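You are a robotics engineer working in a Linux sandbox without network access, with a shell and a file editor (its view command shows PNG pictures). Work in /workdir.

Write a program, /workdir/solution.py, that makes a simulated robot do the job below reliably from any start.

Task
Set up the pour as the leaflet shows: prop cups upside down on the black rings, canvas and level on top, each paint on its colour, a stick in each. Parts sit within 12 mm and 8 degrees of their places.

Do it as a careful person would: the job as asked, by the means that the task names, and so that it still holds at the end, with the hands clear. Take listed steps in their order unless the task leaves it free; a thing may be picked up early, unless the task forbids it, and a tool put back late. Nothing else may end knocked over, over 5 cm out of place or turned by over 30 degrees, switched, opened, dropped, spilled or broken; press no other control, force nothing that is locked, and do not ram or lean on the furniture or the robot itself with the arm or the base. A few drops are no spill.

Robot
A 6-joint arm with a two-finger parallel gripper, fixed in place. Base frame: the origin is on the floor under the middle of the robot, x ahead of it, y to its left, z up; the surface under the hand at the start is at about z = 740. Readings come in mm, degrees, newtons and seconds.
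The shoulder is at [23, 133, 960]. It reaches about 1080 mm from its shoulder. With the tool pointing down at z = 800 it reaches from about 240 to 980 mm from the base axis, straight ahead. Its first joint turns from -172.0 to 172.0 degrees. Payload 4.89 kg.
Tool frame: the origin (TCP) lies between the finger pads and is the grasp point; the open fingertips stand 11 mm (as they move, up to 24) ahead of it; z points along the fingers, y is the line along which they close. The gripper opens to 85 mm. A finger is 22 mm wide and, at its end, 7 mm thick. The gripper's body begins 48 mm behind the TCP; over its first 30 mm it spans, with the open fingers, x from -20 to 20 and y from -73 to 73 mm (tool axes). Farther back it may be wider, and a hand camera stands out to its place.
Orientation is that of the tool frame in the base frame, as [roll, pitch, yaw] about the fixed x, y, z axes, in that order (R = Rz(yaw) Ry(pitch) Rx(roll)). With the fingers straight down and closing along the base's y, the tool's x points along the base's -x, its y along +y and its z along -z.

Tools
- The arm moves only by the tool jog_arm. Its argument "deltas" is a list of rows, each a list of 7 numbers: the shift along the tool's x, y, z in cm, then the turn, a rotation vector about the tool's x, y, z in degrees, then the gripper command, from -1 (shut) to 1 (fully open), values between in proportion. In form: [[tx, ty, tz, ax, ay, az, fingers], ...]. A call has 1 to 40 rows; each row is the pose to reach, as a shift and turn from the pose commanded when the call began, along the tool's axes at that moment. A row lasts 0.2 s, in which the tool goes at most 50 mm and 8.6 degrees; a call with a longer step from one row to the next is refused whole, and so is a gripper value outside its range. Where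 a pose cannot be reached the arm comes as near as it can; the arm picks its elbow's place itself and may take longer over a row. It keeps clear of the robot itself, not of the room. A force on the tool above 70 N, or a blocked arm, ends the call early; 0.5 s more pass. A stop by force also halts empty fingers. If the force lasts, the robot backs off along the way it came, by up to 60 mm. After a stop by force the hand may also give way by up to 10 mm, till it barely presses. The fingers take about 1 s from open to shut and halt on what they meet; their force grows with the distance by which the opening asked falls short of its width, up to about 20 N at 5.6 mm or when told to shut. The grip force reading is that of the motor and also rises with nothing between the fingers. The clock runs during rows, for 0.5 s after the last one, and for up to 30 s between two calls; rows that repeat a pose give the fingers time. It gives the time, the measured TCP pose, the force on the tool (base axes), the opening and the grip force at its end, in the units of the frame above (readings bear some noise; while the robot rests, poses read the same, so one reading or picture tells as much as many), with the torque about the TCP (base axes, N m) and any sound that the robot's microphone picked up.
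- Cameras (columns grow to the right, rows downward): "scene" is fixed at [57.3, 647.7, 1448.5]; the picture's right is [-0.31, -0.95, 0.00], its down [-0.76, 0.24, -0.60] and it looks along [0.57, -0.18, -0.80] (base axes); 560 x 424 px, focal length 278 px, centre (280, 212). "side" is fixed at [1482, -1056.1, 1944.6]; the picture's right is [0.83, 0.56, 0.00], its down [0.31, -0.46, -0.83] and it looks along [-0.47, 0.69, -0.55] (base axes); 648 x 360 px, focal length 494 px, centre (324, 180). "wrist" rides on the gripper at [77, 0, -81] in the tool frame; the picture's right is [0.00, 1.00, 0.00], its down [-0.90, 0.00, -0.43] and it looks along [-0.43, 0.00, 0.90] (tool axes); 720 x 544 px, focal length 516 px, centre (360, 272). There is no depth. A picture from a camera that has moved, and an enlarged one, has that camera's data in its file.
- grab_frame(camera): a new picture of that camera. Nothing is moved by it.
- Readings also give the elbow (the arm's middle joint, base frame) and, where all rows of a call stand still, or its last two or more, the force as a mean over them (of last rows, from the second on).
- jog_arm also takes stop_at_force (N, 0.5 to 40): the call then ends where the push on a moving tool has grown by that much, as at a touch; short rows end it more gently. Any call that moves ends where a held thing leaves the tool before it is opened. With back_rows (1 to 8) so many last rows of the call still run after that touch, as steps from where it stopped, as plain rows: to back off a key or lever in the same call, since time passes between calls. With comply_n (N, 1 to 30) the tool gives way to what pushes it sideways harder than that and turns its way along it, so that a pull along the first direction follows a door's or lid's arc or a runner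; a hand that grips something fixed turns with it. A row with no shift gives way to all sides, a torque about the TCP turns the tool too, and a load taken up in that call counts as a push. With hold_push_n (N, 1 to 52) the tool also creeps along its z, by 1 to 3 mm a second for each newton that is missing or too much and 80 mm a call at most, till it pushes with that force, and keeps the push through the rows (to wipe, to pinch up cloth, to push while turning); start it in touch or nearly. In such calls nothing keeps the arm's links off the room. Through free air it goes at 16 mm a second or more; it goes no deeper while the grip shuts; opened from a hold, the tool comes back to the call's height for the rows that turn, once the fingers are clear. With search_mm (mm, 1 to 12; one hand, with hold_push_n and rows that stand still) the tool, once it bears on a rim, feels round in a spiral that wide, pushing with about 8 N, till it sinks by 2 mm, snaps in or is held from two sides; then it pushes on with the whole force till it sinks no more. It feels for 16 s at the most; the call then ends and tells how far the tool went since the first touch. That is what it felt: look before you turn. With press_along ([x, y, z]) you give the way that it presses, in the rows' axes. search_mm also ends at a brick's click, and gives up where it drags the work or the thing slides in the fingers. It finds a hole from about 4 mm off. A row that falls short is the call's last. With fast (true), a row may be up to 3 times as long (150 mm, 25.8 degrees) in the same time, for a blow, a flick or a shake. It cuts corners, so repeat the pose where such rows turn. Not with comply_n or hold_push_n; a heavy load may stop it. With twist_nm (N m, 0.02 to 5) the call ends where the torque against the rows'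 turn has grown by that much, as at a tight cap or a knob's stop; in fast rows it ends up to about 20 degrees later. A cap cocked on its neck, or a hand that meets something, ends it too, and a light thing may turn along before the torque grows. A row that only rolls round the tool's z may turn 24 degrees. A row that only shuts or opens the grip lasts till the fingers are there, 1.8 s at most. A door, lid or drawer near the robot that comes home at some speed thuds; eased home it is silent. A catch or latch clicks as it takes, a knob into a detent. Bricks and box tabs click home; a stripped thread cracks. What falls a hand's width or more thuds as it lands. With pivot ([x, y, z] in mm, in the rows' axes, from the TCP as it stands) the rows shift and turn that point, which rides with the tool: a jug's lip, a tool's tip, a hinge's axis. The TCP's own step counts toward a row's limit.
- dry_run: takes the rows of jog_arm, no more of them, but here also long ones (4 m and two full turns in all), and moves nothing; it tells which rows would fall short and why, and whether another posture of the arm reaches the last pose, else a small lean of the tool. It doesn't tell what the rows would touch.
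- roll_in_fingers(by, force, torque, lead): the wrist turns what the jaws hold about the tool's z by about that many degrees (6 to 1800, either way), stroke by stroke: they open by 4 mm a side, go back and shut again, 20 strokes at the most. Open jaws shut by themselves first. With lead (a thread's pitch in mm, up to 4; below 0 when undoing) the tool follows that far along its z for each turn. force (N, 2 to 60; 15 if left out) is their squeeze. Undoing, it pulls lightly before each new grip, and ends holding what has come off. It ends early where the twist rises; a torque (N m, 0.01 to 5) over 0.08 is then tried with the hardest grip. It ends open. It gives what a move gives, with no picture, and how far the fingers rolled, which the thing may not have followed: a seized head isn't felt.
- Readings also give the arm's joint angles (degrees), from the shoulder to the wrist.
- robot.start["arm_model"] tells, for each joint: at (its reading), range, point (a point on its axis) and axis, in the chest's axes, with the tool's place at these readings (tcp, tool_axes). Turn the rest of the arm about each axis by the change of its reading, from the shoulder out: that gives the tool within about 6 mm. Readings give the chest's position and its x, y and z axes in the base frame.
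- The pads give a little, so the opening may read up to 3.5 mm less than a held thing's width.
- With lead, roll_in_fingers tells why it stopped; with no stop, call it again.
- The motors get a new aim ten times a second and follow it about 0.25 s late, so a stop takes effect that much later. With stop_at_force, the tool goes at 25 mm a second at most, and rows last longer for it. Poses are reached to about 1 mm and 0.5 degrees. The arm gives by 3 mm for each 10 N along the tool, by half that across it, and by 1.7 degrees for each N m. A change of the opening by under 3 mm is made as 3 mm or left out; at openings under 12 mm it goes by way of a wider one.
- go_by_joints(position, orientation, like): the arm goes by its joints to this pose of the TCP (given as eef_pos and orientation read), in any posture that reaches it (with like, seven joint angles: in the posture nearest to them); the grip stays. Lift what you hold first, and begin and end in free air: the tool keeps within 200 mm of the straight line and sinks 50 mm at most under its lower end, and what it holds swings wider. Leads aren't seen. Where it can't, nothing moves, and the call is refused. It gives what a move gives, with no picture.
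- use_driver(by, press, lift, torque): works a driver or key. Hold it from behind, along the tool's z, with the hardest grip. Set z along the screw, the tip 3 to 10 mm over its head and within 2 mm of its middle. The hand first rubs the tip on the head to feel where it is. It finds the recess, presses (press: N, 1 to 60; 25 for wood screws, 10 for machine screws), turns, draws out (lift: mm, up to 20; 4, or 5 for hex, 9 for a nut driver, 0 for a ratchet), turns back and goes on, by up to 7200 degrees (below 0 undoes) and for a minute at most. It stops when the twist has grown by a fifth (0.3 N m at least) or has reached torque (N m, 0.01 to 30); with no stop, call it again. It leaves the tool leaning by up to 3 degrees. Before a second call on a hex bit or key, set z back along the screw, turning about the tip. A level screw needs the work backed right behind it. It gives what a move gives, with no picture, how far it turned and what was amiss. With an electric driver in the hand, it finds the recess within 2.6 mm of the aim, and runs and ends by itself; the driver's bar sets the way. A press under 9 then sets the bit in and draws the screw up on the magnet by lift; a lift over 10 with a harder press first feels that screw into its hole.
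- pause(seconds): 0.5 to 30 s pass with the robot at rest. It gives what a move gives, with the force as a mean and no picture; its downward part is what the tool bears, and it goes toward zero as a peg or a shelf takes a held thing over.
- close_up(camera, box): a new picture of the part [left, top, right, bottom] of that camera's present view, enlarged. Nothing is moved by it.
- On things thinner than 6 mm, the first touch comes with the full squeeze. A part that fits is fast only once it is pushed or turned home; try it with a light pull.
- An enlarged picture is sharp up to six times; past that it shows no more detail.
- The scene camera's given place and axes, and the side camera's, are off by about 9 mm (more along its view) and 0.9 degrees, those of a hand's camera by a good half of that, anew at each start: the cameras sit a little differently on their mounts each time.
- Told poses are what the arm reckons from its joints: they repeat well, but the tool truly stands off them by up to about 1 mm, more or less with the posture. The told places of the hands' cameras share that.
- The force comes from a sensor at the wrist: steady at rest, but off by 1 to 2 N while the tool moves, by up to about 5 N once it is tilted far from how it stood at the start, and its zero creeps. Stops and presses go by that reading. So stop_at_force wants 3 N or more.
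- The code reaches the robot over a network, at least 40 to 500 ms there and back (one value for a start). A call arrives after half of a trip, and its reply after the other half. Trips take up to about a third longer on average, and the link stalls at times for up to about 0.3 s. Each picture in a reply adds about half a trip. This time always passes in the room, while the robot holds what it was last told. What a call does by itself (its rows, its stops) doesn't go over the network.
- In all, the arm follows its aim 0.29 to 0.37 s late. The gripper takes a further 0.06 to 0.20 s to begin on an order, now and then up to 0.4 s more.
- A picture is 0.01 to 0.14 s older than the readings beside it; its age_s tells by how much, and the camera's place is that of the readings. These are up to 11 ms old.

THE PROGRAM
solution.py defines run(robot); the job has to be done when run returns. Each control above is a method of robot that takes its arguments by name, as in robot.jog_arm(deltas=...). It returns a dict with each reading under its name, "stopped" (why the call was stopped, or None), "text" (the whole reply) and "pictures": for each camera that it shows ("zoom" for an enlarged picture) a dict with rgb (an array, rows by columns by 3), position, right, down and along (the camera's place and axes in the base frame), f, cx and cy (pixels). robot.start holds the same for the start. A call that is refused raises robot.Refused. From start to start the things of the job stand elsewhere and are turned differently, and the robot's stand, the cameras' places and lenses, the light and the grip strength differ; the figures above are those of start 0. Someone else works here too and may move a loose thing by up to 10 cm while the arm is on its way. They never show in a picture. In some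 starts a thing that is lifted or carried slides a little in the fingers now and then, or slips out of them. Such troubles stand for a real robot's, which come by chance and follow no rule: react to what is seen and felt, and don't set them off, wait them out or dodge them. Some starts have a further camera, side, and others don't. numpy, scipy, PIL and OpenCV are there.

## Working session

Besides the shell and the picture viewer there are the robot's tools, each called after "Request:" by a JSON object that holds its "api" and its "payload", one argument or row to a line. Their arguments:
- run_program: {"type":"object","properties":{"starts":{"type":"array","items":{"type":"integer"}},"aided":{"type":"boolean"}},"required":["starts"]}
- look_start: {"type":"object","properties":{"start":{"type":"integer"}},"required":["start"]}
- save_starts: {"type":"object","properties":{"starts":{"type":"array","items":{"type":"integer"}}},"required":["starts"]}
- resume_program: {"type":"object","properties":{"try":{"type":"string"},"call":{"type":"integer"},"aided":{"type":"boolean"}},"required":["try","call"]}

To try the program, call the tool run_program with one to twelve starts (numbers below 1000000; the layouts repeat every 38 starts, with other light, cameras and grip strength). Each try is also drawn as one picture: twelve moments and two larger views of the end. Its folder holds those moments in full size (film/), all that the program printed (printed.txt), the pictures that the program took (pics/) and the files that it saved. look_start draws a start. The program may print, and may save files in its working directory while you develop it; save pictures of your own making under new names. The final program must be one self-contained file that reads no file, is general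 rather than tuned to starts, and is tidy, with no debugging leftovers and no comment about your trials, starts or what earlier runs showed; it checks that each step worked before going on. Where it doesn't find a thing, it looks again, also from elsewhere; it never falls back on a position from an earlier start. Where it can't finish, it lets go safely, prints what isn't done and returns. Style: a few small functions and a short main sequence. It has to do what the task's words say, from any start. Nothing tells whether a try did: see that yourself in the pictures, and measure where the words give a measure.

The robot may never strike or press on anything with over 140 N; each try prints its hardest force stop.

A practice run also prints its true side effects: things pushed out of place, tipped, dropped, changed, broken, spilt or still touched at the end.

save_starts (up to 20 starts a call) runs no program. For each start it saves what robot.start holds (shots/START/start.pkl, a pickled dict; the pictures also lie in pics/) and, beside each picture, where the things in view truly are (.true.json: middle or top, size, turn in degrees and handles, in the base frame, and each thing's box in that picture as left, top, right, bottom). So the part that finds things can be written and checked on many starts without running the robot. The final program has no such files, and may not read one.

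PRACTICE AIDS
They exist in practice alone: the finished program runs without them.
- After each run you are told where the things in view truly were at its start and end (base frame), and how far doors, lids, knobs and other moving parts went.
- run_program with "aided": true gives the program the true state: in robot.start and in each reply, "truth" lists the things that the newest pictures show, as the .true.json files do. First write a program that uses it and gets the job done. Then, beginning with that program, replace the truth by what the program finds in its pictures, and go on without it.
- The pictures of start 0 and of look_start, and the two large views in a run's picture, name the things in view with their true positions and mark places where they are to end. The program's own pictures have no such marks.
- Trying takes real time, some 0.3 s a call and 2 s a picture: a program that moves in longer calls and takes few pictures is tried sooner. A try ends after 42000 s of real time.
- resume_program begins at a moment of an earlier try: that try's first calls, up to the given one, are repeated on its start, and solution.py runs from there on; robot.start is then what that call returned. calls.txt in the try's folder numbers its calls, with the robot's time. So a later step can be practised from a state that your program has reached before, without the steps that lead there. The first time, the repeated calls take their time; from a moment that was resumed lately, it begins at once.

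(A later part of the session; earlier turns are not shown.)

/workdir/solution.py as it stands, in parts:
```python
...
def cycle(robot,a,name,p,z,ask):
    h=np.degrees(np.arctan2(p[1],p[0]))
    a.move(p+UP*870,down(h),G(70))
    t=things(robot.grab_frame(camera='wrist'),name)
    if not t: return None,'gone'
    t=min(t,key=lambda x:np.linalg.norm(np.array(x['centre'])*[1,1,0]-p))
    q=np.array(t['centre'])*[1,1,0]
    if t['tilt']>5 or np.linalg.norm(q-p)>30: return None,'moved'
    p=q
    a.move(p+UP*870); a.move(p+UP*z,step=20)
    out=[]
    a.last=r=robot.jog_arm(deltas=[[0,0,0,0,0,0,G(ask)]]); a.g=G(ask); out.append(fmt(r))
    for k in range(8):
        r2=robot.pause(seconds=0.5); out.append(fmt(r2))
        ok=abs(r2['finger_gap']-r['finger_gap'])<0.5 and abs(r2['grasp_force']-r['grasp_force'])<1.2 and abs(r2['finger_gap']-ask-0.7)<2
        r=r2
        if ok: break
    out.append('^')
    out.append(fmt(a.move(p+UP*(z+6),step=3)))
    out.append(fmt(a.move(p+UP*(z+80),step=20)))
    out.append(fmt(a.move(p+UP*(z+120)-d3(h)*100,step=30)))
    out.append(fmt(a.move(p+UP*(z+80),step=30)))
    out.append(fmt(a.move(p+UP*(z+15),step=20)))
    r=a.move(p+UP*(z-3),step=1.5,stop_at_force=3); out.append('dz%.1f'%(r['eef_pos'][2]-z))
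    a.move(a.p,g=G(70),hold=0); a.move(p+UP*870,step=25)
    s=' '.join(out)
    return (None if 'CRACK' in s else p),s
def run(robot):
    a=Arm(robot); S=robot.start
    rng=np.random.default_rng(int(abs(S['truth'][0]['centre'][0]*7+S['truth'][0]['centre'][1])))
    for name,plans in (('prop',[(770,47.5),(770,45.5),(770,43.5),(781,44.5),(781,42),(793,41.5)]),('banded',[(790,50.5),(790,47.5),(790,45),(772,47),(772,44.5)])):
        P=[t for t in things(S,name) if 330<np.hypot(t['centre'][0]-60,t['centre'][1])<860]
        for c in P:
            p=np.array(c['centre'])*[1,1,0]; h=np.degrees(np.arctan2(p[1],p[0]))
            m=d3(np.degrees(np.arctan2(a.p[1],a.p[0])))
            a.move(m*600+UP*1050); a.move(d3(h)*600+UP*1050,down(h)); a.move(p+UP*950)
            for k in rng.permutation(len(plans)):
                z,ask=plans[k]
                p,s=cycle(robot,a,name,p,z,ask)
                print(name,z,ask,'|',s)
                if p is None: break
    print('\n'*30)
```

Request:
{"api": "run_program", "payload": {
  "starts": [0,1,2,4,5,7,8,9],
  "aided": true
}}

```text
start 0: the program ran to its end; ended at 384 s after 249 calls; force stops 0; side effects: none; picture: runs/014_start0/film.png
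truly, at the start (base frame, mm): marked pouring tray middle [480.0, 392.0, 746.0], turned -53.0 degrees; empty prop cup middle [352.0, 653.0, 768.0], turned -44.0 degrees; empty prop cup middle [269.0, 738.0, 768.0], turned -51.0 degrees; empty prop cup middle [441.0, 739.0, 768.0], turned -45.0 degrees; empty prop cup middle [407.0, 865.0, 768.0], turned -79.0 degrees; oblong blank canvas middle [248.0, 564.0, 788.0], turned -44.0 degrees; pocket level middle [652.0, 511.0, 754.0], turned 111.0 degrees; pink banded cup middle [930.0, 258.0, 768.0], turned -115.0 degrees; short stir stick middle [765.0, 282.0, 803.0], turned -45.0 degrees; blue banded cup middle [770.0, -38.0, 768.0], turned 178.0 degrees; short stir stick middle [793.0, 253.0, 803.0], turned -45.0 degrees; purple banded cup middle [849.0, 317.0, 768.0], turned -25.0 degrees; short stir stick middle [819.0, 227.0, 803.0], turned 135.0 degrees; teal banded cup middle [797.0, 124.0, 768.0], turned 148.0 degrees; short stir stick middle [847.0, 199.0, 803.0], turned 135.0 degrees; stick holder middle [806.0, 240.0, 758.0], turned -45.0 degrees
truly, at the end (base frame, mm): marked pouring tray middle [480.0, 392.0, 746.0], turned -53.0 degrees; empty prop cup middle [352.0, 653.0, 768.0], turned -44.0 degrees; empty prop cup middle [269.0, 738.0, 768.0], turned -51.0 degrees; empty prop cup middle [441.0, 739.0, 768.0], turned -45.0 degrees; empty prop cup middle [407.0, 865.0, 768.0], turned -79.0 degrees; oblong blank canvas middle [248.0, 564.0, 788.0], turned -44.0 degrees; pocket level middle [652.0, 511.0, 754.0], turned 111.0 degrees; pink banded cup middle [930.0, 258.0, 768.0], turned -115.0 degrees; blue banded cup middle [768.0, -44.0, 768.0], turned 177.0 degrees; short stir stick middle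 [794.0, 253.0, 803.0], turned -49.0 degrees; purple banded cup middle [870.0, 326.0, 768.0], turned -31.0 degrees; short stir stick middle [819.0, 229.0, 803.0], turned 108.0 degrees; teal banded cup middle [796.0, 124.0, 768.0], turned 148.0 degrees; stick holder middle [806.0, 240.0, 758.0], turned -45.0 degrees
prop 770 47.5 | moved
prop 781 44.5 | moved
prop 781 42 | moved
banded 790 50.5 | 51.3/1.8 51.3/1.6 ^ 51.3/0.9 51.3/0.6 50.7/1.2 50.7/0.7 50.7/1.2 dz1.7
banded 790 45 | 47.3/5.2 46.9/5.1 ^ 46.9/5.0 46.9/5.2 46.9/5.6 46.9/5.2 46.9/5.2 dz0.1
banded 772 47 | 44.5/10.5 48.3/4.4 47.6/2.2 47.6/2.5 ^ 47.3/2.4 47.3/1.7 47.3/2.0 47.3/1.8 47.3/2.3 dz0.3
banded 772 44.5 | 45.9/3.8 45.9/3.2 ^ 45.9/2.8 45.9/3.0 45.9/3.5 45.9/3.6 45.9/2.9 dz0.1
banded 790 47.5 | 51.3/4.8L 49.0/2.5 49.0/3.3 ^ 49.0/2.9 49.0/2.4 49.0/2.8 49.0/2.7 49.0/2.5 dz-1.4
banded 790 45 | 47.3/5.2 47.6/5.6 ^ 47.6/5.2 47.6/5.9 47.6/6.2 47.3/5.2 47.3/5.6 dz3.2
banded 790 47.5 | 46.2/15.5 49.0/5.4 57.5/0.1 48.3/10.5 49.0/5.9 49.3/2.6 49.3/3.3 ^ 49.0/2.9 49.0/2.9 49.0/2.9 49.0/3.4 49.0/2.9 dz1.3
banded 772 47 | 49.6/3.4L 49.0/5.0 47.9/2.1 47.9/1.1 ^ 47.9/1.9 47.9/1.8 47.9/2.2 47.9/1.8 47.9/1.7 dz2.2
banded 790 50.5 | 50.7/2.1 50.7/1.4 ^ 50.7/2.2 50.7/1.6 50.7/1.5 50.7/1.5 50.7/1.2 dz-2.5
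banded 772 44.5 | 54.1/0.0L 45.6/1.9 45.9/4.3 45.6/3.4 ^ 45.6/4.1 45.6/3.5 45.6/3.6 45.6/4.0 45.6/4.0 dz0.6
banded 790 50.5 | 53.0/4.6L 59.5/0.4 51.7/1.7 51.7/2.1 ^ 51.7/1.6 51.3/2.4 50.7/2.5 50.7/1.9 50.7/1.9 dz-0.4
banded 790 47.5 | 49.6/3.9 49.6/3.9 ^ 49.6/3.8 49.6/3.3 49.3/3.4 49.3/3.0 49.3/3.5 dz-0.6
banded 772 44.5 | 46.2/4.9 46.2/4.8 ^ 46.2/4.5 46.2/4.4 46.2/4.2 46.2/4.1 46.2/4.7 dz-1.6
banded 772 47 | 48.3/0.0 47.9/3.5 47.6/2.6 ^ 47.6/2.2 47.6/2.6 47.6/3.0 47.6/2.5 47.6/2.8 dz-1.6
banded 790 45 | 47.3/6.4 47.6/7.0 ^ 47.3/6.5 47.3/6.1 47.3/6.4 47.3/6.3 47.3/6.5 dz0.8

start 1: the program ran to its end; ended at 252 s after 152 calls; force stops 0; side effects: none; picture: runs/014_start1/film.png
truly, at the start (base frame, mm): marked pouring tray middle [470.0, 551.0, 746.0], turned -51.0 degrees; empty prop cup middle [509.0, 799.0, 768.0], turned -35.0 degrees; empty prop cup middle [252.0, 894.0, 768.0], turned -35.0 degrees; empty prop cup middle [335.0, 822.0, 768.0], turned -37.0 degrees; empty prop cup middle [330.0, 961.0, 768.0], turned -19.0 degrees; oblong blank canvas middle [227.0, 727.0, 788.0], turned -53.0 degrees; pocket level middle [630.0, 315.0, 754.0], turned -164.0 degrees; pink banded cup middle [764.0, 280.0, 768.0], turned -15.0 degrees; short stir stick middle [781.0, 397.0, 803.0], turned -49.0 degrees; blue banded cup middle [766.0, 547.0, 768.0], turned 171.0 degrees; short stir stick middle [807.0, 367.0, 803.0], turned -49.0 degrees; purple banded cup middle [963.0, 447.0, 768.0], turned 27.0 degrees; short stir stick middle [831.0, 339.0, 803.0], turned 131.0 degrees; teal banded cup middle [776.0, 171.0, 768.0], turned -45.0 degrees; short stir stick middle [857.0, 309.0, 803.0], turned 131.0 degrees; canvas rest block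 middle [227.0, 727.0, 760.0], turned -53.0 degrees
truly, at the end (base frame, mm): marked pouring tray middle [470.0, 551.0, 746.0], turned -51.0 degrees; empty prop cup middle [509.0, 799.0, 768.0], turned -35.0 degrees; empty prop cup middle [252.0, 894.0, 768.0], turned -35.0 degrees; empty prop cup middle [335.0, 822.0, 768.0], turned -37.0 degrees; empty prop cup middle [330.0, 961.0, 768.0], turned -19.0 degrees; oblong blank canvas middle [227.0, 727.0, 788.0], turned -53.0 degrees; pocket level middle [630.0, 315.0, 754.0], turned -164.0 degrees; pink banded cup middle [764.0, 280.0, 768.0], turned -12.0 degrees; short stir stick middle [781.0, 397.0, 803.0], turned -49.0 degrees; blue banded cup middle [766.0, 547.0, 768.0], turned 171.0 degrees; short stir stick middle [807.0, 367.0, 803.0], turned -49.0 degrees; purple banded cup middle [963.0, 447.0, 768.0], turned 27.0 degrees; short stir stick middle [831.0, 339.0, 803.0], turned 131.0 degrees; teal banded cup middle [775.0, 172.0, 768.0], turned -39.0 degrees; short stir stick middle [857.0, 309.0, 803.0], turned 131.0 degrees; stick holder middle [819.0, 353.0, 758.0], turned -49.0 degrees
banded 790 47.5 | 48.9/3.9 48.9/3.7 ^ 48.9/3.5 48.9/2.8 48.9/3.1 48.9/3.7 48.9/3.5 dz-0.7
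banded 772 44.5 | 46.3/3.4 46.3/3.8 ^ 46.1/3.3 46.1/3.6 46.1/3.9 46.1/3.1 46.1/3.8 dz-1.9
banded 772 47 | 50.0/6.0L 56.8/0.2 48.0/2.1 48.0/2.4 ^ 48.0/1.7 48.0/2.6 48.0/2.0 48.0/2.3 48.0/2.3 dz-2.4
banded 790 45 | 47.2/6.4 46.8/5.7 ^ 46.8/5.4 46.8/5.5 46.8/5.6 46.8/5.2 46.8/5.3 dz1.2
banded 790 50.5 | 52.4/4.4L 51.2/1.3 51.2/1.2 ^ 51.2/1.3 51.2/1.3 51.2/1.5 51.2/2.0 51.2/1.1 dz-1.8
banded 790 45 | 46.8/5.4 46.8/5.5 ^ 46.8/4.5 46.8/5.4 46.8/5.1 46.8/4.9 46.8/5.0 dz1.0
banded 790 47.5 | 51.9/3.2L 45.2/0.1 48.0/2.6 48.0/3.0 ^ 48.0/1.8 48.0/2.2 48.0/2.2 48.0/3.2 48.0/2.1 dz-2.0
banded 790 50.5 | 51.2/0.6 51.2/1.6 ^ 51.2/1.8 51.2/1.2 51.2/0.8 51.2/1.0 51.2/0.8 dz-2.6
banded 772 44.5 | 48.0/7.6L 45.2/3.0 45.2/2.5 ^ 45.2/2.0 45.2/3.1 45.2/3.2 45.2/2.4 45.2/2.8 dz-1.2
banded 772 47 | 46.8/1.5 46.8/1.7 ^ 46.8/1.3 46.8/1.6 46.8/1.6 46.8/1.3 46.8/1.3 dz-1.8

start 2: the program ran to its end; ended at 362 s after 239 calls; force stops 0; side effects: none; picture: runs/014_start2/film.png
truly, at the start (base frame, mm): marked pouring tray middle [464.0, 410.0, 746.0], turned -45.0 degrees; empty prop cup middle [476.0, 652.0, 768.0], turned -39.0 degrees; empty prop cup middle [268.0, 715.0, 768.0], turned -43.0 degrees; empty prop cup middle [432.0, 753.0, 768.0], turned -33.0 degrees; empty prop cup middle [338.0, 660.0, 768.0], turned -61.0 degrees; oblong blank canvas middle [209.0, 566.0, 788.0], turned -62.0 degrees; pocket level middle [627.0, 519.0, 754.0], turned -79.0 degrees; pink banded cup middle [714.0, 155.0, 768.0], turned 111.0 degrees; short stir stick middle [799.0, 284.0, 803.0], turned -46.0 degrees; blue banded cup middle [579.0, 114.0, 768.0], turned -109.0 degrees; short stir stick middle [827.0, 255.0, 803.0], turned -46.0 degrees; purple banded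 cup middle [764.0, 391.0, 768.0], turned -52.0 degrees; short stir stick middle [853.0, 229.0, 803.0], turned 134.0 degrees; teal banded cup middle [926.0, 358.0, 768.0], turned 16.0 degrees; short stir stick middle [880.0, 200.0, 803.0], turned 134.0 degrees; canvas rest block middle [209.0, 566.0, 760.0], turned -62.0 degrees
truly, at the end (base frame, mm): marked pouring tray middle [464.0, 410.0, 746.0], turned -45.0 degrees; empty prop cup middle [476.0, 652.0, 768.0], turned -39.0 degrees; empty prop cup middle [268.0, 715.0, 768.0], turned -43.0 degrees; empty prop cup middle [432.0, 753.0, 768.0], turned -33.0 degrees; empty prop cup middle [338.0, 660.0, 768.0], turned -61.0 degrees; oblong blank canvas middle [209.0, 566.0, 788.0], turned -62.0 degrees; pocket level middle [627.0, 519.0, 754.0], turned -79.0 degrees; pink banded cup middle [714.0, 155.0, 768.0], turned 115.0 degrees; short stir stick middle [799.0, 284.0, 803.0], turned -46.0 degrees; blue banded cup middle [578.0, 114.0, 768.0], turned -111.0 degrees; short stir stick middle [827.0, 255.0, 803.0], turned -46.0 degrees; purple banded cup middle [764.0, 391.0, 768.0], turned -50.0 degrees; short stir stick middle [853.0, 229.0, 803.0], turned 134.0 degrees; teal banded cup middle [926.0, 358.0, 768.0], turned 16.0 degrees; stick holder middle [840.0, 242.0, 758.0], turned -46.0 degrees; leaflet middle [790.0, 619.0, 873.0], turned -42.0 degrees
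prop 781 42 | moved
prop 770 47.5 | moved
prop 781 44.5 | moved
prop 770 45.5 | moved
banded 790 45 | 46.8/4.9 46.8/4.9 ^ 46.8/4.2 46.8/4.0 46.8/5.2 46.8/4.2 46.8/4.3 dz1.4
banded 790 47.5 | 48.4/2.7 48.4/3.4 ^ 48.4/2.5 48.4/2.7 48.4/3.2 48.4/3.1 48.4/2.2 dz0.2
banded 772 44.5 | 45.6/3.6 45.2/2.5 ^ 45.2/2.9 45.2/2.4 45.2/2.9 45.2/2.4 45.2/2.7 dz-0.1
banded 790 50.5 | 50.8/1.6 50.8/1.0 ^ 50.8/1.3 50.8/1.3 50.8/1.1 50.8/1.3 50.8/1.3 dz-2.4
banded 772 47 | 47.2/2.0 47.6/1.7 ^ 47.2/2.0L 47.2/1.3 47.2/1.4 47.2/2.2 47.2/1.6 dz-0.4
banded 772 47 | 47.6/2.7 47.6/2.1 ^ 47.6/1.4 47.6/1.6 47.6/2.4 47.6/2.1 47.6/1.6 dz-1.8
banded 790 45 | 47.2/4.9 47.2/5.3 ^ 46.8/4.5 46.8/4.6 46.8/5.0 46.8/4.6 46.8/4.8 dz0.7
banded 790 50.5 | 50.8/1.5 50.8/1.8 ^ 50.8/1.5 50.8/1.7 50.8/1.8 50.8/1.6 50.8/1.9 dz-0.4
banded 790 47.5 | 48.8/2.9 48.8/3.4 ^ 48.8/2.9 48.8/2.3 48.8/3.0 48.8/2.7 48.8/2.7 dz0.3
banded 772 44.5 | 45.6/3.9 45.6/3.9 ^ 45.6/3.8 45.6/3.6 45.6/3.2 45.6/3.3 45.6/3.1 dz-1.2
banded 790 45 | 46.8/5.0 46.8/4.6 ^ 46.4/4.1 46.4/4.5 46.4/3.8 46.4/4.3 46.4/3.7 dz0.7
banded 790 50.5 | 50.0/2.2 50.0/1.6 ^ 50.0/1.1 50.0/0.6 50.0/1.4 50.0/1.4 50.0/1.7 dz-1.3
banded 772 47 | 47.2/1.6 47.2/2.1 ^ 47.2/1.5 47.2/1.6 47.2/1.8 47.2/1.1 47.2/1.1 dz-0.4
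banded 772 44.5 | 45.6/2.9 45.6/3.5 ^ 45.6/3.3 45.6/3.3 45.6/2.5 45.6/2.8 45.6/3.3 dz-0.2
banded 790 47.5 | 48.4/2.2 48.4/3.2 ^ 48.4/2.6 48.4/2.5 48.4/2.6 48.4/2.5 48.4/2.9 dz0.3

start 4: the program ran to its end; ended at 383 s after 234 calls; force stops 0; side effects: none; picture: runs/014_start4/film.png
truly, at the start (base frame, mm): marked pouring tray middle [513.0, 402.0, 746.0], turned -47.0 degrees; empty prop cup middle [476.0, 692.0, 768.0], turned -36.0 degrees; empty prop cup middle [346.0, 686.0, 768.0], turned -21.0 degrees; empty prop cup middle [419.0, 753.0, 768.0], turned -66.0 degrees; empty prop cup middle [362.0, 867.0, 768.0], turned -80.0 degrees; oblong blank canvas middle [261.0, 567.0, 788.0], turned -46.0 degrees; pocket level middle [883.0, 326.0, 754.0], turned -44.0 degrees; pink banded cup middle [761.0, 177.0, 768.0], turned -98.0 degrees; short stir stick middle [812.0, 291.0, 803.0], turned -43.0 degrees; blue banded cup middle [776.0, 444.0, 768.0], turned -41.0 degrees; purple banded cup middle [808.0, 14.0, 768.0], turned -52.0 degrees; teal banded cup middle [941.0, 364.0, 768.0], turned 150.0 degrees
truly, at the end (base frame, mm): marked pouring tray middle [513.0, 402.0, 746.0], turned -47.0 degrees; empty prop cup middle [476.0, 692.0, 768.0], turned -36.0 degrees; empty prop cup middle [346.0, 686.0, 768.0], turned -21.0 degrees; empty prop cup middle [419.0, 753.0, 768.0], turned -66.0 degrees; empty prop cup middle [362.0, 867.0, 768.0], turned -80.0 degrees; oblong blank canvas middle [261.0, 567.0, 788.0], turned -46.0 degrees; pocket level middle [883.0, 326.0, 754.0], turned -44.0 degrees; pink banded cup middle [762.0, 176.0, 768.0], turned -94.0 degrees; blue banded cup middle [777.0, 444.0, 768.0],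 turned -47.0 degrees; purple banded cup middle [808.0, 14.0, 768.0], turned -50.0 degrees; teal banded cup middle [941.0, 364.0, 768.0], turned 150.0 degrees; stick holder middle [855.0, 252.0, 758.0], turned -43.0 degrees
prop 770 43.5 | moved
prop 770 47.5 | moved
prop 781 42 | moved
banded 772 47 | 48.4/2.3 48.4/2.8 ^ 48.4/2.2 48.4/1.7 48.4/2.3 48.4/2.5 48.4/1.9 dz-2.7
banded 790 45 | 47.2/5.2 47.2/5.4 ^ 47.2/5.5 47.2/5.6 47.2/5.7 47.2/5.8 47.2/5.5 dz1.2
banded 790 47.5 | 49.1/3.9 49.1/3.6 ^ 48.8/3.1 48.8/3.0 48.8/3.7 48.8/2.5 48.8/2.8 dz-0.9
banded 772 44.5 | 46.4/4.3 46.4/4.5 ^ 46.4/4.0 46.4/3.9 46.4/3.9 46.4/4.2 46.4/4.2 dz-1.7
banded 790 50.5 | 51.2/1.7 51.6/1.7 ^ 51.2/1.3 51.2/1.4 51.2/1.4 51.2/0.9 51.2/1.5 dz-2.2
banded 772 47 | 48.4/2.5 48.4/2.8 ^ 48.0/2.7 48.0/2.2 48.0/2.4 48.0/1.7 48.0/2.3 dz-2.5
banded 772 44.5 | 46.4/3.9 46.4/4.3 ^ 46.4/4.0 46.4/3.7 46.4/3.6 46.4/3.8 46.4/4.0 dz-0.5
banded 790 45 | 47.2/5.4 47.2/5.4 ^ 47.2/5.0 47.2/4.7 47.2/4.8 47.2/4.8 47.2/5.2 dz0.6
banded 790 50.5 | 51.2/1.5 51.2/1.9 ^ 51.2/1.1 51.2/1.1 51.2/1.7 51.2/1.4 51.2/1.3 dz-2.2
banded 790 47.5 | 49.1/2.8 49.1/2.7 ^ 48.8/2.5 48.8/2.9 48.8/2.3 48.8/2.9 48.8/2.6 dz-0.3
banded 790 45 | 46.8/5.3 46.8/5.0 ^ 46.8/4.7 46.8/5.0 46.8/5.2 46.8/5.0 46.8/4.7 dz1.1
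banded 772 44.5 | 46.4/3.9 46.4/3.1 ^ 46.4/2.8 46.4/3.2 46.4/3.1 46.4/2.7 46.4/3.3 dz-1.3
banded 790 47.5 | 48.4/3.2 48.8/3.2 ^ 48.4/3.0 48.4/2.6 48.4/2.3 48.4/2.1 48.4/3.2 dz0.0
banded 772 47 | 48.0/1.9 48.0/1.9 ^ 48.0/2.0 48.0/1.2 48.0/1.7 48.0/2.3 48.0/1.9 dz-1.5
banded 790 50.5 | 50.8/2.0 50.8/2.2 ^ 50.8/1.2 50.8/1.2 50.8/1.3 50.8/1.5 50.8/2.0 dz-2.0

start 5: the program ran to its end; ended at 583 s after 322 calls; force stops 0; side effects: none; picture: runs/014_start5/film.png
truly, at the start (base frame, mm): marked pouring tray middle [430.0, 435.0, 746.0], turned -45.0 degrees; empty prop cup middle [439.0, 716.0, 768.0], turned -77.0 degrees; empty prop cup middle [270.0, 734.0, 768.0], turned -79.0 degrees; empty prop cup middle [359.0, 765.0, 768.0], turned -53.0 degrees; empty prop cup middle [386.0, 864.0, 768.0], turned -21.0 degrees; oblong blank canvas middle [189.0, 594.0, 788.0], turned -42.0 degrees; pocket level middle [617.0, 529.0, 754.0], turned 72.0 degrees; pink banded cup middle [670.0, 97.0, 768.0], turned 122.0 degrees; short stir stick middle [745.0, 261.0, 803.0], turned -39.0 degrees; blue banded cup middle [591.0, 160.0, 768.0], turned 164.0 degrees; short stir stick middle [776.0, 236.0, 803.0], turned -39.0 degrees; purple banded cup middle [698.0, 189.0, 768.0], turned -120.0 degrees; short stir stick middle [804.0, 213.0, 803.0], turned 141.0 degrees; teal banded cup middle [775.0, 57.0, 768.0], turned 148.0 degrees; short stir stick middle [835.0, 187.0, 803.0], turned 141.0 degrees; stick holder middle [790.0, 224.0, 758.0], turned -39.0 degrees
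truly, at the end (base frame, mm): marked pouring tray middle [430.0, 435.0, 746.0], turned -45.0 degrees; empty prop cup middle [439.0, 716.0, 768.0], turned -77.0 degrees; empty prop cup middle [270.0, 734.0, 768.0], turned -79.0 degrees; empty prop cup middle [359.0, 765.0, 768.0], turned -53.0 degrees; empty prop cup middle [386.0, 864.0, 768.0], turned -21.0 degrees; oblong blank canvas middle [189.0, 594.0, 788.0], turned -42.0 degrees; pocket level middle [617.0, 529.0, 754.0], turned 72.0 degrees; pink banded cup middle [671.0, 97.0, 768.0], turned 121.0 degrees; blue banded cup middle [590.0, 160.0, 768.0], turned 170.0 degrees; purple banded cup middle [698.0, 189.0, 768.0], turned -118.0 degrees; teal banded cup middle [775.0, 56.0, 768.0], turned 149.0 degrees; short stir stick middle [835.0, 187.0, 803.0], turned 141.0 degrees; stick holder middle [790.0, 224.0, 758.0], turned -39.0 degrees
prop 781 44.5 | moved
prop 781 42 | moved
prop 793 41.5 | moved
banded 790 47.5 | 49.2/4.3 49.2/4.4 ^ 49.2/4.4 49.2/4.2 49.2/4.6 49.2/4.1 49.2/4.4 dz0.7
banded 772 44.5 | 46.4/5.5 46.0/6.1 ^ 46.4/4.6 46.4/5.2 46.4/5.1 46.4/4.6 46.4/5.1 dz-1.9
banded 772 47 | 45.2/18.6 48.5/3.0 48.5/2.9 ^ 48.1/2.6 48.1/2.8 48.1/2.4 48.1/1.9 48.1/2.6 dz-2.0
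banded 790 45 | 47.1/7.1 47.1/7.0 ^ 47.1/6.7 47.1/6.2 47.1/6.6 47.1/6.4 47.1/6.9 dz1.1
banded 790 50.5 | 51.7/1.9 51.7/2.0 ^ 51.7/1.8 51.7/2.2 51.7/2.5 51.7/2.1 51.7/1.8 dz-2.0
banded 790 50.5 | 51.1/1.9 51.1/2.7 ^ 51.1/2.1 51.1/1.7 51.1/2.1 51.1/1.7 51.1/2.0 dz-0.7
banded 790 47.5 | 56.8/0.7 47.7/6.0 47.7/6.2 ^ 47.7/5.5 47.7/5.5 47.7/6.0 47.7/5.2 47.7/5.5 dz1.0
banded 772 44.5 | 44.5/22.1 45.6/3.0 46.0/2.9 ^ 45.6/3.0 45.6/2.9 45.6/2.4 45.6/2.8 45.6/3.2 dz-0.7
banded 790 45 | 46.4/4.8 46.4/4.3 ^ 46.4/3.7 46.4/5.1 46.4/4.5 46.4/4.3 46.4/4.5 dz0.4
banded 772 47 | 47.7/1.2 47.7/1.3 ^ 47.7/1.7 47.7/1.6 47.7/1.2 47.7/1.3 47.7/1.6 dz-0.9
banded 772 47 | 50.0/1.4L 47.7/3.5 47.7/2.8 ^ 47.7/2.9 47.7/3.1 47.7/2.6 47.7/2.9 47.7/2.8 dz-1.6
banded 790 45 | 47.1/6.6 47.1/5.9 ^ 47.1/6.0 47.1/6.2 47.1/7.0 47.1/6.6 47.1/6.0 dz1.3
banded 790 50.5 | 51.1/2.4 51.1/2.1 ^ 51.1/1.6 51.1/1.2 51.1/1.5 51.1/1.4 51.1/1.8 dz-2.3
banded 790 47.5 | 46.4/22.0 57.6/0.0 49.6/0.8 49.2/2.5 49.2/1.9 ^ 48.8/2.5L 48.8/2.1 49.2/2.4 49.2/2.2 49.2/2.7 dz-1.1
banded 772 44.5 | 48.1/2.7L 45.6/3.8 46.0/3.7 ^ 45.6/3.0 45.6/3.1 45.6/3.7 45.6/3.3 45.6/3.7 dz-0.9
banded 772 44.5 | 46.4/5.0 46.4/4.8 ^ 46.4/4.7 46.4/5.1 46.4/5.2 46.4/5.1 46.4/5.4 dz1.4
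banded 790 47.5 | 49.6/4.4 49.6/4.0 ^ 49.2/3.2 49.2/3.8 49.2/3.5 49.2/4.0 49.2/4.1 dz0.6
banded 790 45 | 47.7/7.2 47.7/6.8 47.7/6.5 47.7/6.3 47.7/7.0 47.7/6.9 47.7/6.9 47.7/7.0 47.7/7.0 ^ 47.1/6.9 47.1/6.5 47.1/6.3 47.1/6.7 47.1/6.5 dz1.7
banded 790 50.5 | 51.7/1.8 51.7/2.2 ^ 51.7/2.0 51.7/2.0 51.7/1.9 51.7/2.4 51.7/1.2 dz-2.4
banded 772 47 | 48.1/3.3 48.1/3.4 ^ 48.1/3.0 48.1/3.1 48.1/3.1 48.1/3.0 48.1/3.3 dz-2.1

start 7: the program ran to its end; ended at 315 s after 193 calls; force stops 0; side effects: none; picture: runs/014_start7/film.png
truly, at the start (base frame, mm): marked pouring tray middle [566.0, 506.0, 746.0], turned -47.0 degrees; empty prop cup middle [402.0, 716.0, 768.0], turned -57.0 degrees; empty prop cup middle [333.0, 781.0, 768.0], turned -48.0 degrees; empty prop cup middle [473.0, 820.0, 768.0], turned -18.0 degrees; empty prop cup middle [392.0, 891.0, 768.0], turned -35.0 degrees; oblong blank canvas middle [260.0, 658.0, 788.0], turned -35.0 degrees; pocket level middle [640.0, 661.0, 754.0], turned 128.0 degrees; pink banded cup middle [782.0, 124.0, 768.0], turned -1.0 degrees; blue banded cup middle [899.0, 90.0, 768.0], turned 14.0 degrees; purple banded cup middle [692.0, 222.0, 768.0], turned 120.0 degrees; teal banded cup middle [977.0, 370.0, 768.0], turned -49.0 degrees
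truly, at the end (base frame, mm): marked pouring tray middle [566.0, 506.0, 746.0], turned -47.0 degrees; empty prop cup middle [402.0, 716.0, 768.0], turned -57.0 degrees; empty prop cup middle [333.0, 781.0, 768.0], turned -48.0 degrees; empty prop cup middle [473.0, 820.0, 768.0], turned -18.0 degrees; empty prop cup middle [392.0, 891.0, 768.0], turned -35.0 degrees; oblong blank canvas middle [260.0, 658.0, 788.0], turned -35.0 degrees; pocket level middle [640.0, 661.0, 754.0], turned 128.0 degrees; pink banded cup middle [775.0, 169.0, 762.0], turned 11.0 degrees; blue banded cup middle [899.0, 91.0, 768.0], turned 9.0 degrees; purple banded cup middle [692.0, 222.0, 768.0], turned 121.0 degrees; teal banded cup middle [977.0, 370.0, 768.0], turned -49.0 degrees; stick holder middle [886.0, 314.0, 758.0], turned -39.0 degrees
prop 770 47.5 | moved
prop 793 41.5 | moved
banded 772 44.5 | 46.0/4.5 46.0/4.3 ^ 46.0/3.8 46.0/4.1 46.0/4.3 46.0/3.6 46.0/4.0 dz0.9
banded 790 45 | 48.4/12.8L 46.8/5.9 46.8/5.6 ^ 46.8/6.0 46.4/1.4L 45.6/0.0 45.6/0.0 45.6/0.1 dz10.0
banded 790 50.5 | moved
banded 772 47 | 48.0/0.5L 48.0/1.2 ^ 48.0/1.3 48.0/0.9 48.0/1.8 48.0/1.4 48.0/1.5 dz-2.5
banded 772 44.5 | 45.2/3.6 45.2/4.0 ^ 45.2/3.1 45.2/3.0 45.2/3.3 45.2/3.4 45.2/3.5 dz-0.5
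banded 790 50.5 | 50.8/0.8 51.2/0.2 ^ 50.8/0.9 51.2/0.6 50.8/1.0 51.2/1.2 50.8/0.9 dz-1.7
banded 790 47.5 | 47.6/2.9 47.6/2.9 ^ 47.6/2.8 47.6/3.4 47.6/2.9 47.6/2.6 47.6/3.1 dz0.2
banded 790 45 | 46.8/4.1 46.8/4.2 ^ 46.8/3.4 46.8/3.1 46.8/4.1 46.8/3.6 46.4/3.9 dz0.5
banded 790 50.5 | 50.4/1.3 50.4/2.3 ^ 50.4/1.7 50.4/1.2 50.4/1.5 50.4/1.1 50.4/1.0 dz-0.4
banded 790 47.5 | 48.4/2.8L 48.0/1.2 48.0/1.8 ^ 48.0/1.0 48.0/0.9 48.0/1.5 48.0/0.8 48.0/1.1 dz-2.4
banded 772 44.5 | 45.6/3.3L 44.8/1.0 44.8/2.5 44.8/1.7 ^ 44.8/1.6 44.8/1.4 44.8/1.3 44.8/1.4 44.8/1.2 dz-1.2
banded 772 47 | 47.6/1.1 47.6/1.0 ^ 47.6/1.0 47.6/1.2 47.6/1.3 47.6/0.5 47.6/1.4 dz-2.5
banded 790 45 | 44.0/4.6 44.0/4.4 ^ 44.0/4.8 44.0/4.3 44.0/4.1 44.0/4.3 44.0/4.1 dz1.3

start 8: the program ran to its end; ended at 455 s after 262 calls; force stops 0; side effects: none; picture: runs/014_start8/film.png
truly, at the start (base frame, mm): marked pouring tray middle [379.0, 405.0, 746.0], turned -49.0 degrees; empty prop cup middle [245.0, 689.0, 768.0], turned -63.0 degrees; empty prop cup middle [152.0, 770.0, 768.0], turned -48.0 degrees; empty prop cup middle [360.0, 738.0, 768.0], turned -43.0 degrees; empty prop cup middle [295.0, 816.0, 768.0], turned -75.0 degrees; oblong blank canvas middle [128.0, 575.0, 788.0], turned -68.0 degrees; pocket level middle [456.0, 650.0, 754.0], turned -22.0 degrees; pink banded cup middle [672.0, 243.0, 768.0], turned 108.0 degrees; short stir stick middle [663.0, 421.0, 803.0], turned -37.0 degrees; blue banded cup middle [596.0, 131.0, 768.0], turned -1.0 degrees; short stir stick middle [695.0, 397.0, 803.0], turned -37.0 degrees; purple banded cup middle [799.0, 268.0, 768.0], turned 26.0 degrees; short stir stick middle [724.0, 375.0, 803.0], turned 143.0 degrees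; teal banded cup middle [790.0, 143.0, 768.0], turned 153.0 degrees; short stir stick middle [756.0, 350.0, 803.0], turned 143.0 degrees; stick holder middle [710.0, 386.0, 758.0], turned -37.0 degrees
truly, at the end (base frame, mm): marked pouring tray middle [379.0, 405.0, 746.0], turned -49.0 degrees; empty prop cup middle [245.0, 689.0, 768.0], turned -63.0 degrees; empty prop cup middle [152.0, 770.0, 768.0], turned -48.0 degrees; empty prop cup middle [360.0, 738.0, 768.0], turned -43.0 degrees; empty prop cup middle [295.0, 816.0, 768.0], turned -75.0 degrees; oblong blank canvas middle [128.0, 575.0, 788.0], turned -68.0 degrees; pocket level middle [456.0, 650.0, 754.0], turned -22.0 degrees; pink banded cup middle [615.0, 204.0, 768.0], turned 105.0 degrees; blue banded cup middle [595.0, 131.0, 768.0], turned -1.0 degrees; short stir stick middle [695.0, 397.0, 803.0], turned -37.0 degrees; purple banded cup middle [800.0, 268.0, 768.0], turned 18.0 degrees; short stir stick middle [724.0, 375.0, 803.0], turned 143.0 degrees; teal banded cup middle [791.0, 143.0, 768.0], turned 154.0 degrees; short stir stick middle [756.0, 350.0, 803.0], turned 143.0 degrees; stick holder middle [710.0, 386.0, 758.0], turned -37.0 degrees
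prop 781 44.5 | moved
prop 793 41.5 | moved
prop 781 42 | moved
prop 793 41.5 | moved
banded 772 47 | 47.2/0.0 47.2/0.1 ^ 47.2/0.1 47.2/0.1 47.2/0.0 47.2/0.0 47.2/0.1 dz-3.3
banded 790 47.5 | moved
banded 772 44.5 | 46.4/5.9 46.1/5.3 ^ 46.1/5.0 46.1/5.4 46.1/4.9 46.1/5.2 46.1/5.4 dz1.0
banded 790 50.5 | 51.1/2.4 51.1/1.7 ^ 51.1/2.1 51.1/2.1 51.1/2.2 51.1/2.2 51.1/1.9 dz0.7
banded 790 45 | 47.2/6.0 47.2/6.2 ^ 47.2/6.4 47.2/6.4 47.2/6.1 47.2/5.8 47.2/6.1 dz1.2
banded 790 47.5 | 49.3/4.8 49.3/3.7 ^ 49.3/3.8 49.3/4.5 49.3/3.8 49.3/4.7 49.3/3.5 dz0.5
banded 772 47 | 44.3/21.5 47.5/1.2 47.5/1.1 ^ 47.5/1.1L 47.5/1.2 47.5/1.5 47.5/1.4 47.5/1.2 dz-0.6
banded 790 45 | 46.1/6.9 46.4/3.8 46.4/3.7 ^ 46.4/3.6 46.4/3.4 46.4/4.0 46.4/3.3 46.4/4.0 dz0.2
banded 790 47.5 | 47.5/2.2 47.5/2.9 ^ 47.5/2.7 47.5/2.3 47.5/2.3 47.5/2.3 47.5/2.4 dz-0.8
banded 790 50.5 | 51.1/0.0 51.1/0.0 ^ 51.1/0.1 51.1/0.1 51.1/0.0 51.1/0.1 51.1/0.0 dz-2.4
banded 772 47 | 47.5/1.1 47.5/0.8 ^ 47.5/0.8 47.5/1.0 47.5/0.8 47.5/0.9 47.5/1.1 dz-2.0
banded 772 44.5 | 45.4/2.1 45.4/2.4 ^ 45.4/1.7 45.4/2.1 45.4/2.1 45.4/1.7 45.4/1.8 dz-1.0
banded 790 47.5 | 49.3/2.9L 49.3/3.1 ^ 49.3/2.6 49.3/3.0 49.3/3.1 49.3/3.2 49.3/3.3 dz-0.8
banded 772 44.5 | 46.1/4.5 46.1/4.4 ^ 46.1/3.9 46.1/3.9 46.1/4.1 46.1/4.0 46.1/3.8 dz0.8
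banded 790 45 | 50.8/15.1L 54.0/0.0 46.8/4.9 46.8/5.4 ^ 46.8/4.9 46.8/5.4 46.8/5.3 46.8/5.4 46.8/4.8 dz0.9
banded 772 47 | 47.9/1.8 47.9/2.5 ^ 47.5/1.8 47.5/1.8 47.5/1.7 47.5/1.7 47.5/1.6 dz-2.5
banded 790 50.5 | 50.8/1.9 50.8/1.0 ^ 50.8/1.2 50.8/0.4 50.8/0.8 50.8/0.7 50.8/1.1 dz-2.2

start 9: the program ran to its end; ended at 414 s after 235 calls; force stops 0; side effects: none; picture: runs/014_start9/film.png
truly, at the start (base frame, mm): marked pouring tray middle [530.0, 375.0, 746.0], turned -54.0 degrees; empty prop cup middle [357.0, 638.0, 768.0], turned -50.0 degrees; empty prop cup middle [317.0, 705.0, 768.0], turned -44.0 degrees; empty prop cup middle [526.0, 667.0, 768.0], turned -54.0 degrees; empty prop cup middle [404.0, 822.0, 768.0], turned -61.0 degrees; oblong blank canvas middle [246.0, 556.0, 788.0], turned -40.0 degrees; pocket level middle [834.0, 390.0, 754.0], turned 116.0 degrees; pink banded cup middle [767.0, 10.0, 768.0], turned 117.0 degrees; blue banded cup middle [676.0, 91.0, 768.0], turned -66.0 degrees; purple banded cup middle [941.0, 290.0, 768.0], turned 99.0 degrees; teal banded cup middle [842.0, 91.0, 768.0], turned 127.0 degrees
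truly, at the end (base frame, mm): marked pouring tray middle [530.0, 375.0, 746.0], turned -54.0 degrees; empty prop cup middle [357.0, 638.0, 768.0], turned -50.0 degrees; empty prop cup middle [317.0, 705.0, 768.0], turned -44.0 degrees; empty prop cup middle [526.0, 667.0, 768.0], turned -54.0 degrees; empty prop cup middle [404.0, 822.0, 768.0], turned -61.0 degrees; oblong blank canvas middle [246.0, 556.0, 788.0], turned -40.0 degrees; pocket level middle [834.0, 390.0, 754.0], turned 116.0 degrees; pink banded cup middle [766.0, 9.0, 768.0], turned 117.0 degrees; blue banded cup middle [676.0, 90.0, 768.0], turned -69.0 degrees; short stir stick middle [829.0, 221.0, 803.0], turned -45.0 degrees; purple banded cup middle [941.0, 290.0, 768.0], turned 99.0 degrees; short stir stick middle [855.0, 195.0, 803.0], turned 135.0 degrees; teal banded cup middle [841.0, 91.0, 768.0], turned 129.0 degrees; stick holder middle [842.0, 208.0, 758.0], turned -45.0 degrees
prop 770 45.5 | moved
prop 781 42 | moved
prop 781 44.5 | moved
banded 790 45 | 47.6/6.6 47.6/6.1 ^ 47.3/5.4 47.3/4.9 47.3/5.6 47.3/5.3 47.3/5.9 dz1.0
banded 772 44.5 | 46.4/4.3 46.4/4.4 ^ 46.4/3.7 46.1/3.8 46.1/4.2 46.1/3.4 46.1/4.4 dz-2.3
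banded 772 47 | 48.4/2.6 48.4/2.2 ^ 48.4/1.9 48.4/2.3 48.4/2.7 48.4/2.2 48.4/2.4 dz-2.7
banded 790 47.5 | 49.6/3.9 49.6/3.5 ^ 49.3/2.9 49.3/2.9 49.3/3.5 49.3/3.3 49.3/3.4 dz-1.8
banded 790 50.5 | 51.3/2.4 51.3/2.2 ^ 50.8/1.8 50.8/1.5 50.8/2.0 50.8/1.8 50.8/1.7 dz-2.2
banded 790 47.5 | 49.3/2.6 49.3/3.1 ^ 48.7/3.0 48.7/3.0 48.7/2.3 48.7/2.9 48.7/2.6 dz-0.4
banded 790 45 | 47.3/4.8 47.3/4.8 ^ 47.3/4.5 47.3/4.6 47.3/4.7 47.3/4.8 47.3/4.4 dz1.1
banded 772 44.5 | 46.1/3.2 46.1/2.9 ^ 46.1/3.4 46.1/3.6 46.1/3.1 46.1/2.7 46.1/3.1 dz-1.1
banded 790 50.5 | 51.3/1.2 51.3/1.3 ^ 50.8/1.5 50.8/1.5 50.8/1.3 50.8/1.4 50.8/0.9 dz-2.3
banded 772 47 | 48.1/2.2 48.1/1.9 ^ 48.1/1.7 48.1/1.7 48.1/1.9 48.1/1.5 48.1/1.4 dz-1.8
banded 772 44.5 | 46.4/4.0 46.4/4.0 ^ 46.4/3.7 46.4/4.1 46.4/4.1 46.4/4.2 46.4/3.7 dz-2.3
banded 772 47 | 48.1/2.7 48.1/3.0 ^ 48.1/2.4 48.1/2.6 48.1/3.0 48.1/2.1 48.1/1.8 dz-2.6
banded 790 45 | 47.3/5.8 47.3/5.6 ^ 47.6/4.7 47.6/4.3 47.6/4.6 47.6/4.6 47.6/4.5 dz-0.1
banded 790 47.5 | 48.7/3.6 48.7/3.4 ^ 49.3/3.5 49.3/2.8 49.3/3.2 49.3/3.2 49.3/2.8 dz-1.4
banded 790 50.5 | 50.5/0.1 51.6/1.8 51.6/1.0 ^ 51.3/1.7 51.3/1.1 51.3/1.1 51.3/1.5 51.3/1.2 dz-1.9
```

```bash
cd /workdir && ls runs/014_start7/film runs/014_start7/pics | head -50; grep -n "left the tool" runs/014_start7/calls.txt | cut -c1-250 | head; sed -n 20,34p runs/014_start7/calls.txt | cut -c1-220
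```

```text
runs/014_start7/film:
00_0s.png
01_18s.png
02_43s.png
03_62s.png
04_79s.png
05_106s.png
06_126s.png
07_159s.png
08_186s.png
09_220s.png
10_273s.png
11_315s.png

runs/014_start7/pics:
000_scene.json
000_scene.png
000_side.json
000_side.png
000_wrist.json
000_wrist.png
006_wrist.json
006_wrist.png
013_wrist.json
013_wrist.png
019_wrist.json
019_wrist.png
037_wrist.json
037_wrist.png
056_wrist.json
056_wrist.png
062_wrist.json
062_wrist.png
079_wrist.json
079_wrist.png
097_wrist.json
097_wrist.png
114_wrist.json
114_wrist.png
130_wrist.json
130_wrist.png
150_wrist.json
150_wrist.png
166_wrist.json
166_wrist.png
183_wrist.json
183_wrist.png
200_wrist.json
200_wrist.png
216_wrist.json
20 35.4 s jog_arm
21 37.2 s jog_arm
22 39.0 s jog_arm
23 40.8 s jog_arm
24 42.6 s jog_arm
25 45.5 s jog_arm
26 46.9 s jog_arm
27 48.7 s jog_arm
28 49.9 s jog_arm
29 50.0 s grab_frame
30 51.3 s jog_arm
31 53.1 s jog_arm
32 55.3 s jog_arm
33 56.5 s pause
34 57.6 s pause
```

View /workdir/runs/014_start7/film.png

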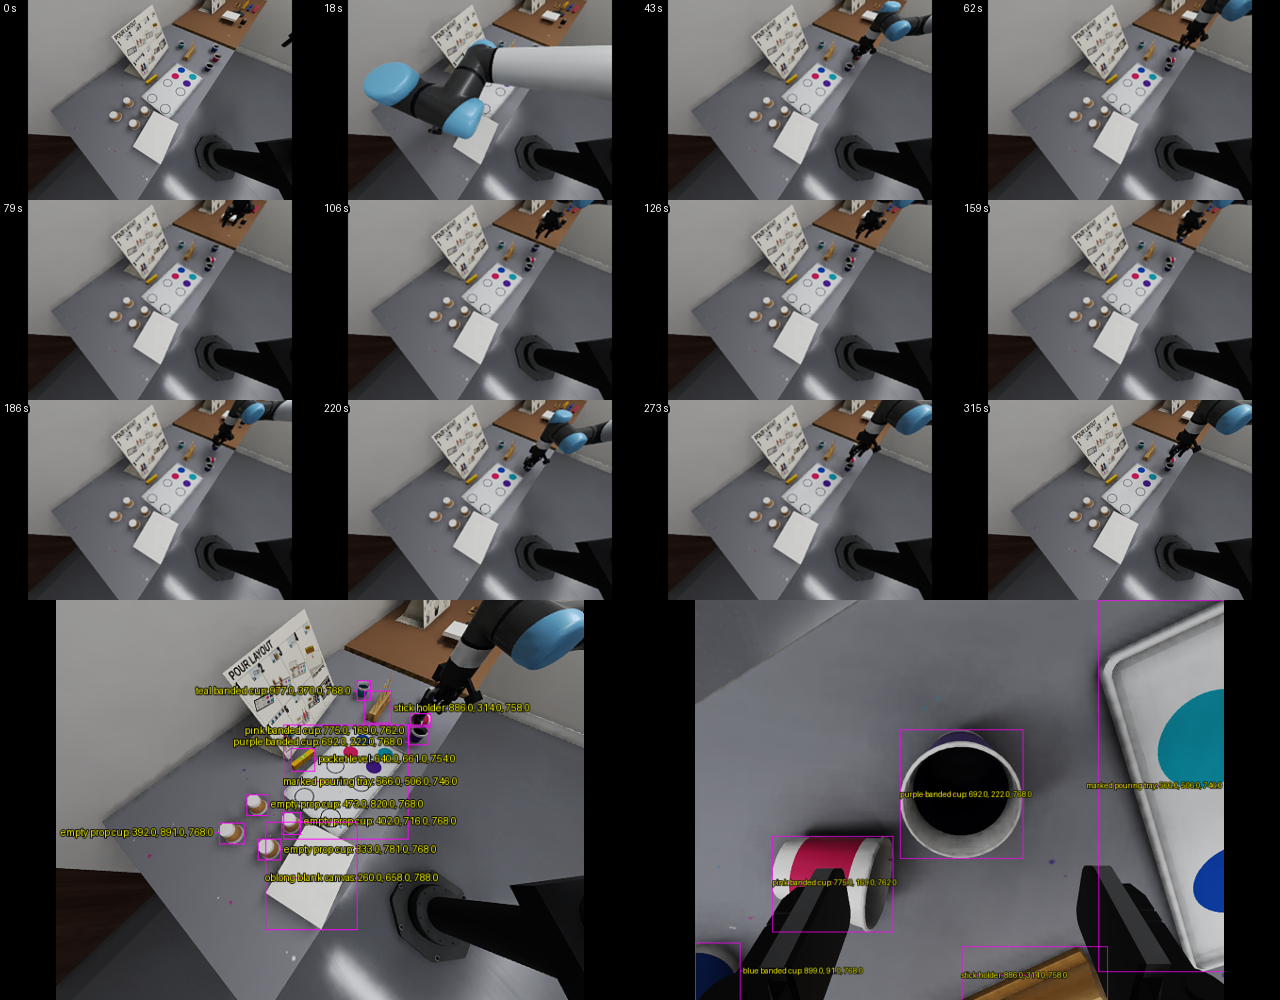

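```bash
cd /workdir && python - <<'EOF'
s=open('solution.py').read()
s=s.replace("if t['tilt']>5 or","if 5<t['tilt']<175 or")
s=s.replace("for name,plans in (('prop',[(770,47.5),(770,45.5),(770,43.5),(781,44.5),(781,42),(793,41.5)]),('banded',[(790,50.5),(790,47.5),(790,45),(772,47),(772,44.5)])):",
"f=open('log.txt','w')\n    for name,plans in (('banded',[(772,44.5),(769,44),(769,42)]),('prop',[(770,47.5),(770,45.5),(770,43.5),(770,42),(781,44.5),(781,42)])):")
s=s.replace("print(name,z,ask,'|',s)","print(name,z,ask,'|',s,file=f,flush=True)").replace("    print('\\n'*30)\n","")
open('solution.py','w').write(s)
EOF
tail -18 solution.py
```

```text
    a.move(a.p,g=G(70),hold=0); a.move(p+UP*870,step=25)
    s=' '.join(out)
    return (None if 'CRACK' in s else p),s
def run(robot):
    a=Arm(robot); S=robot.start
    rng=np.random.default_rng(int(abs(S['truth'][0]['centre'][0]*7+S['truth'][0]['centre'][1])))
    f=open('log.txt','w')
    for name,plans in (('banded',[(772,44.5),(769,44),(769,42)]),('prop',[(770,47.5),(770,45.5),(770,43.5),(770,42),(781,44.5),(781,42)])):
        P=[t for t in things(S,name) if 330<np.hypot(t['centre'][0]-60,t['centre'][1])<860]
        for c in P:
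            p=np.array(c['centre'])*[1,1,0]; h=np.degrees(np.arctan2(p[1],p[0]))
            m=d3(np.degrees(np.arctan2(a.p[1],a.p[0])))
            a.move(m*600+UP*1050); a.move(d3(h)*600+UP*1050,down(h)); a.move(p+UP*950)
            for k in rng.permutation(len(plans)):
                z,ask=plans[k]
                p,s=cycle(robot,a,name,p,z,ask)
                print(name,z,ask,'|',s,file=f,flush=True)
                if p is None: break
```

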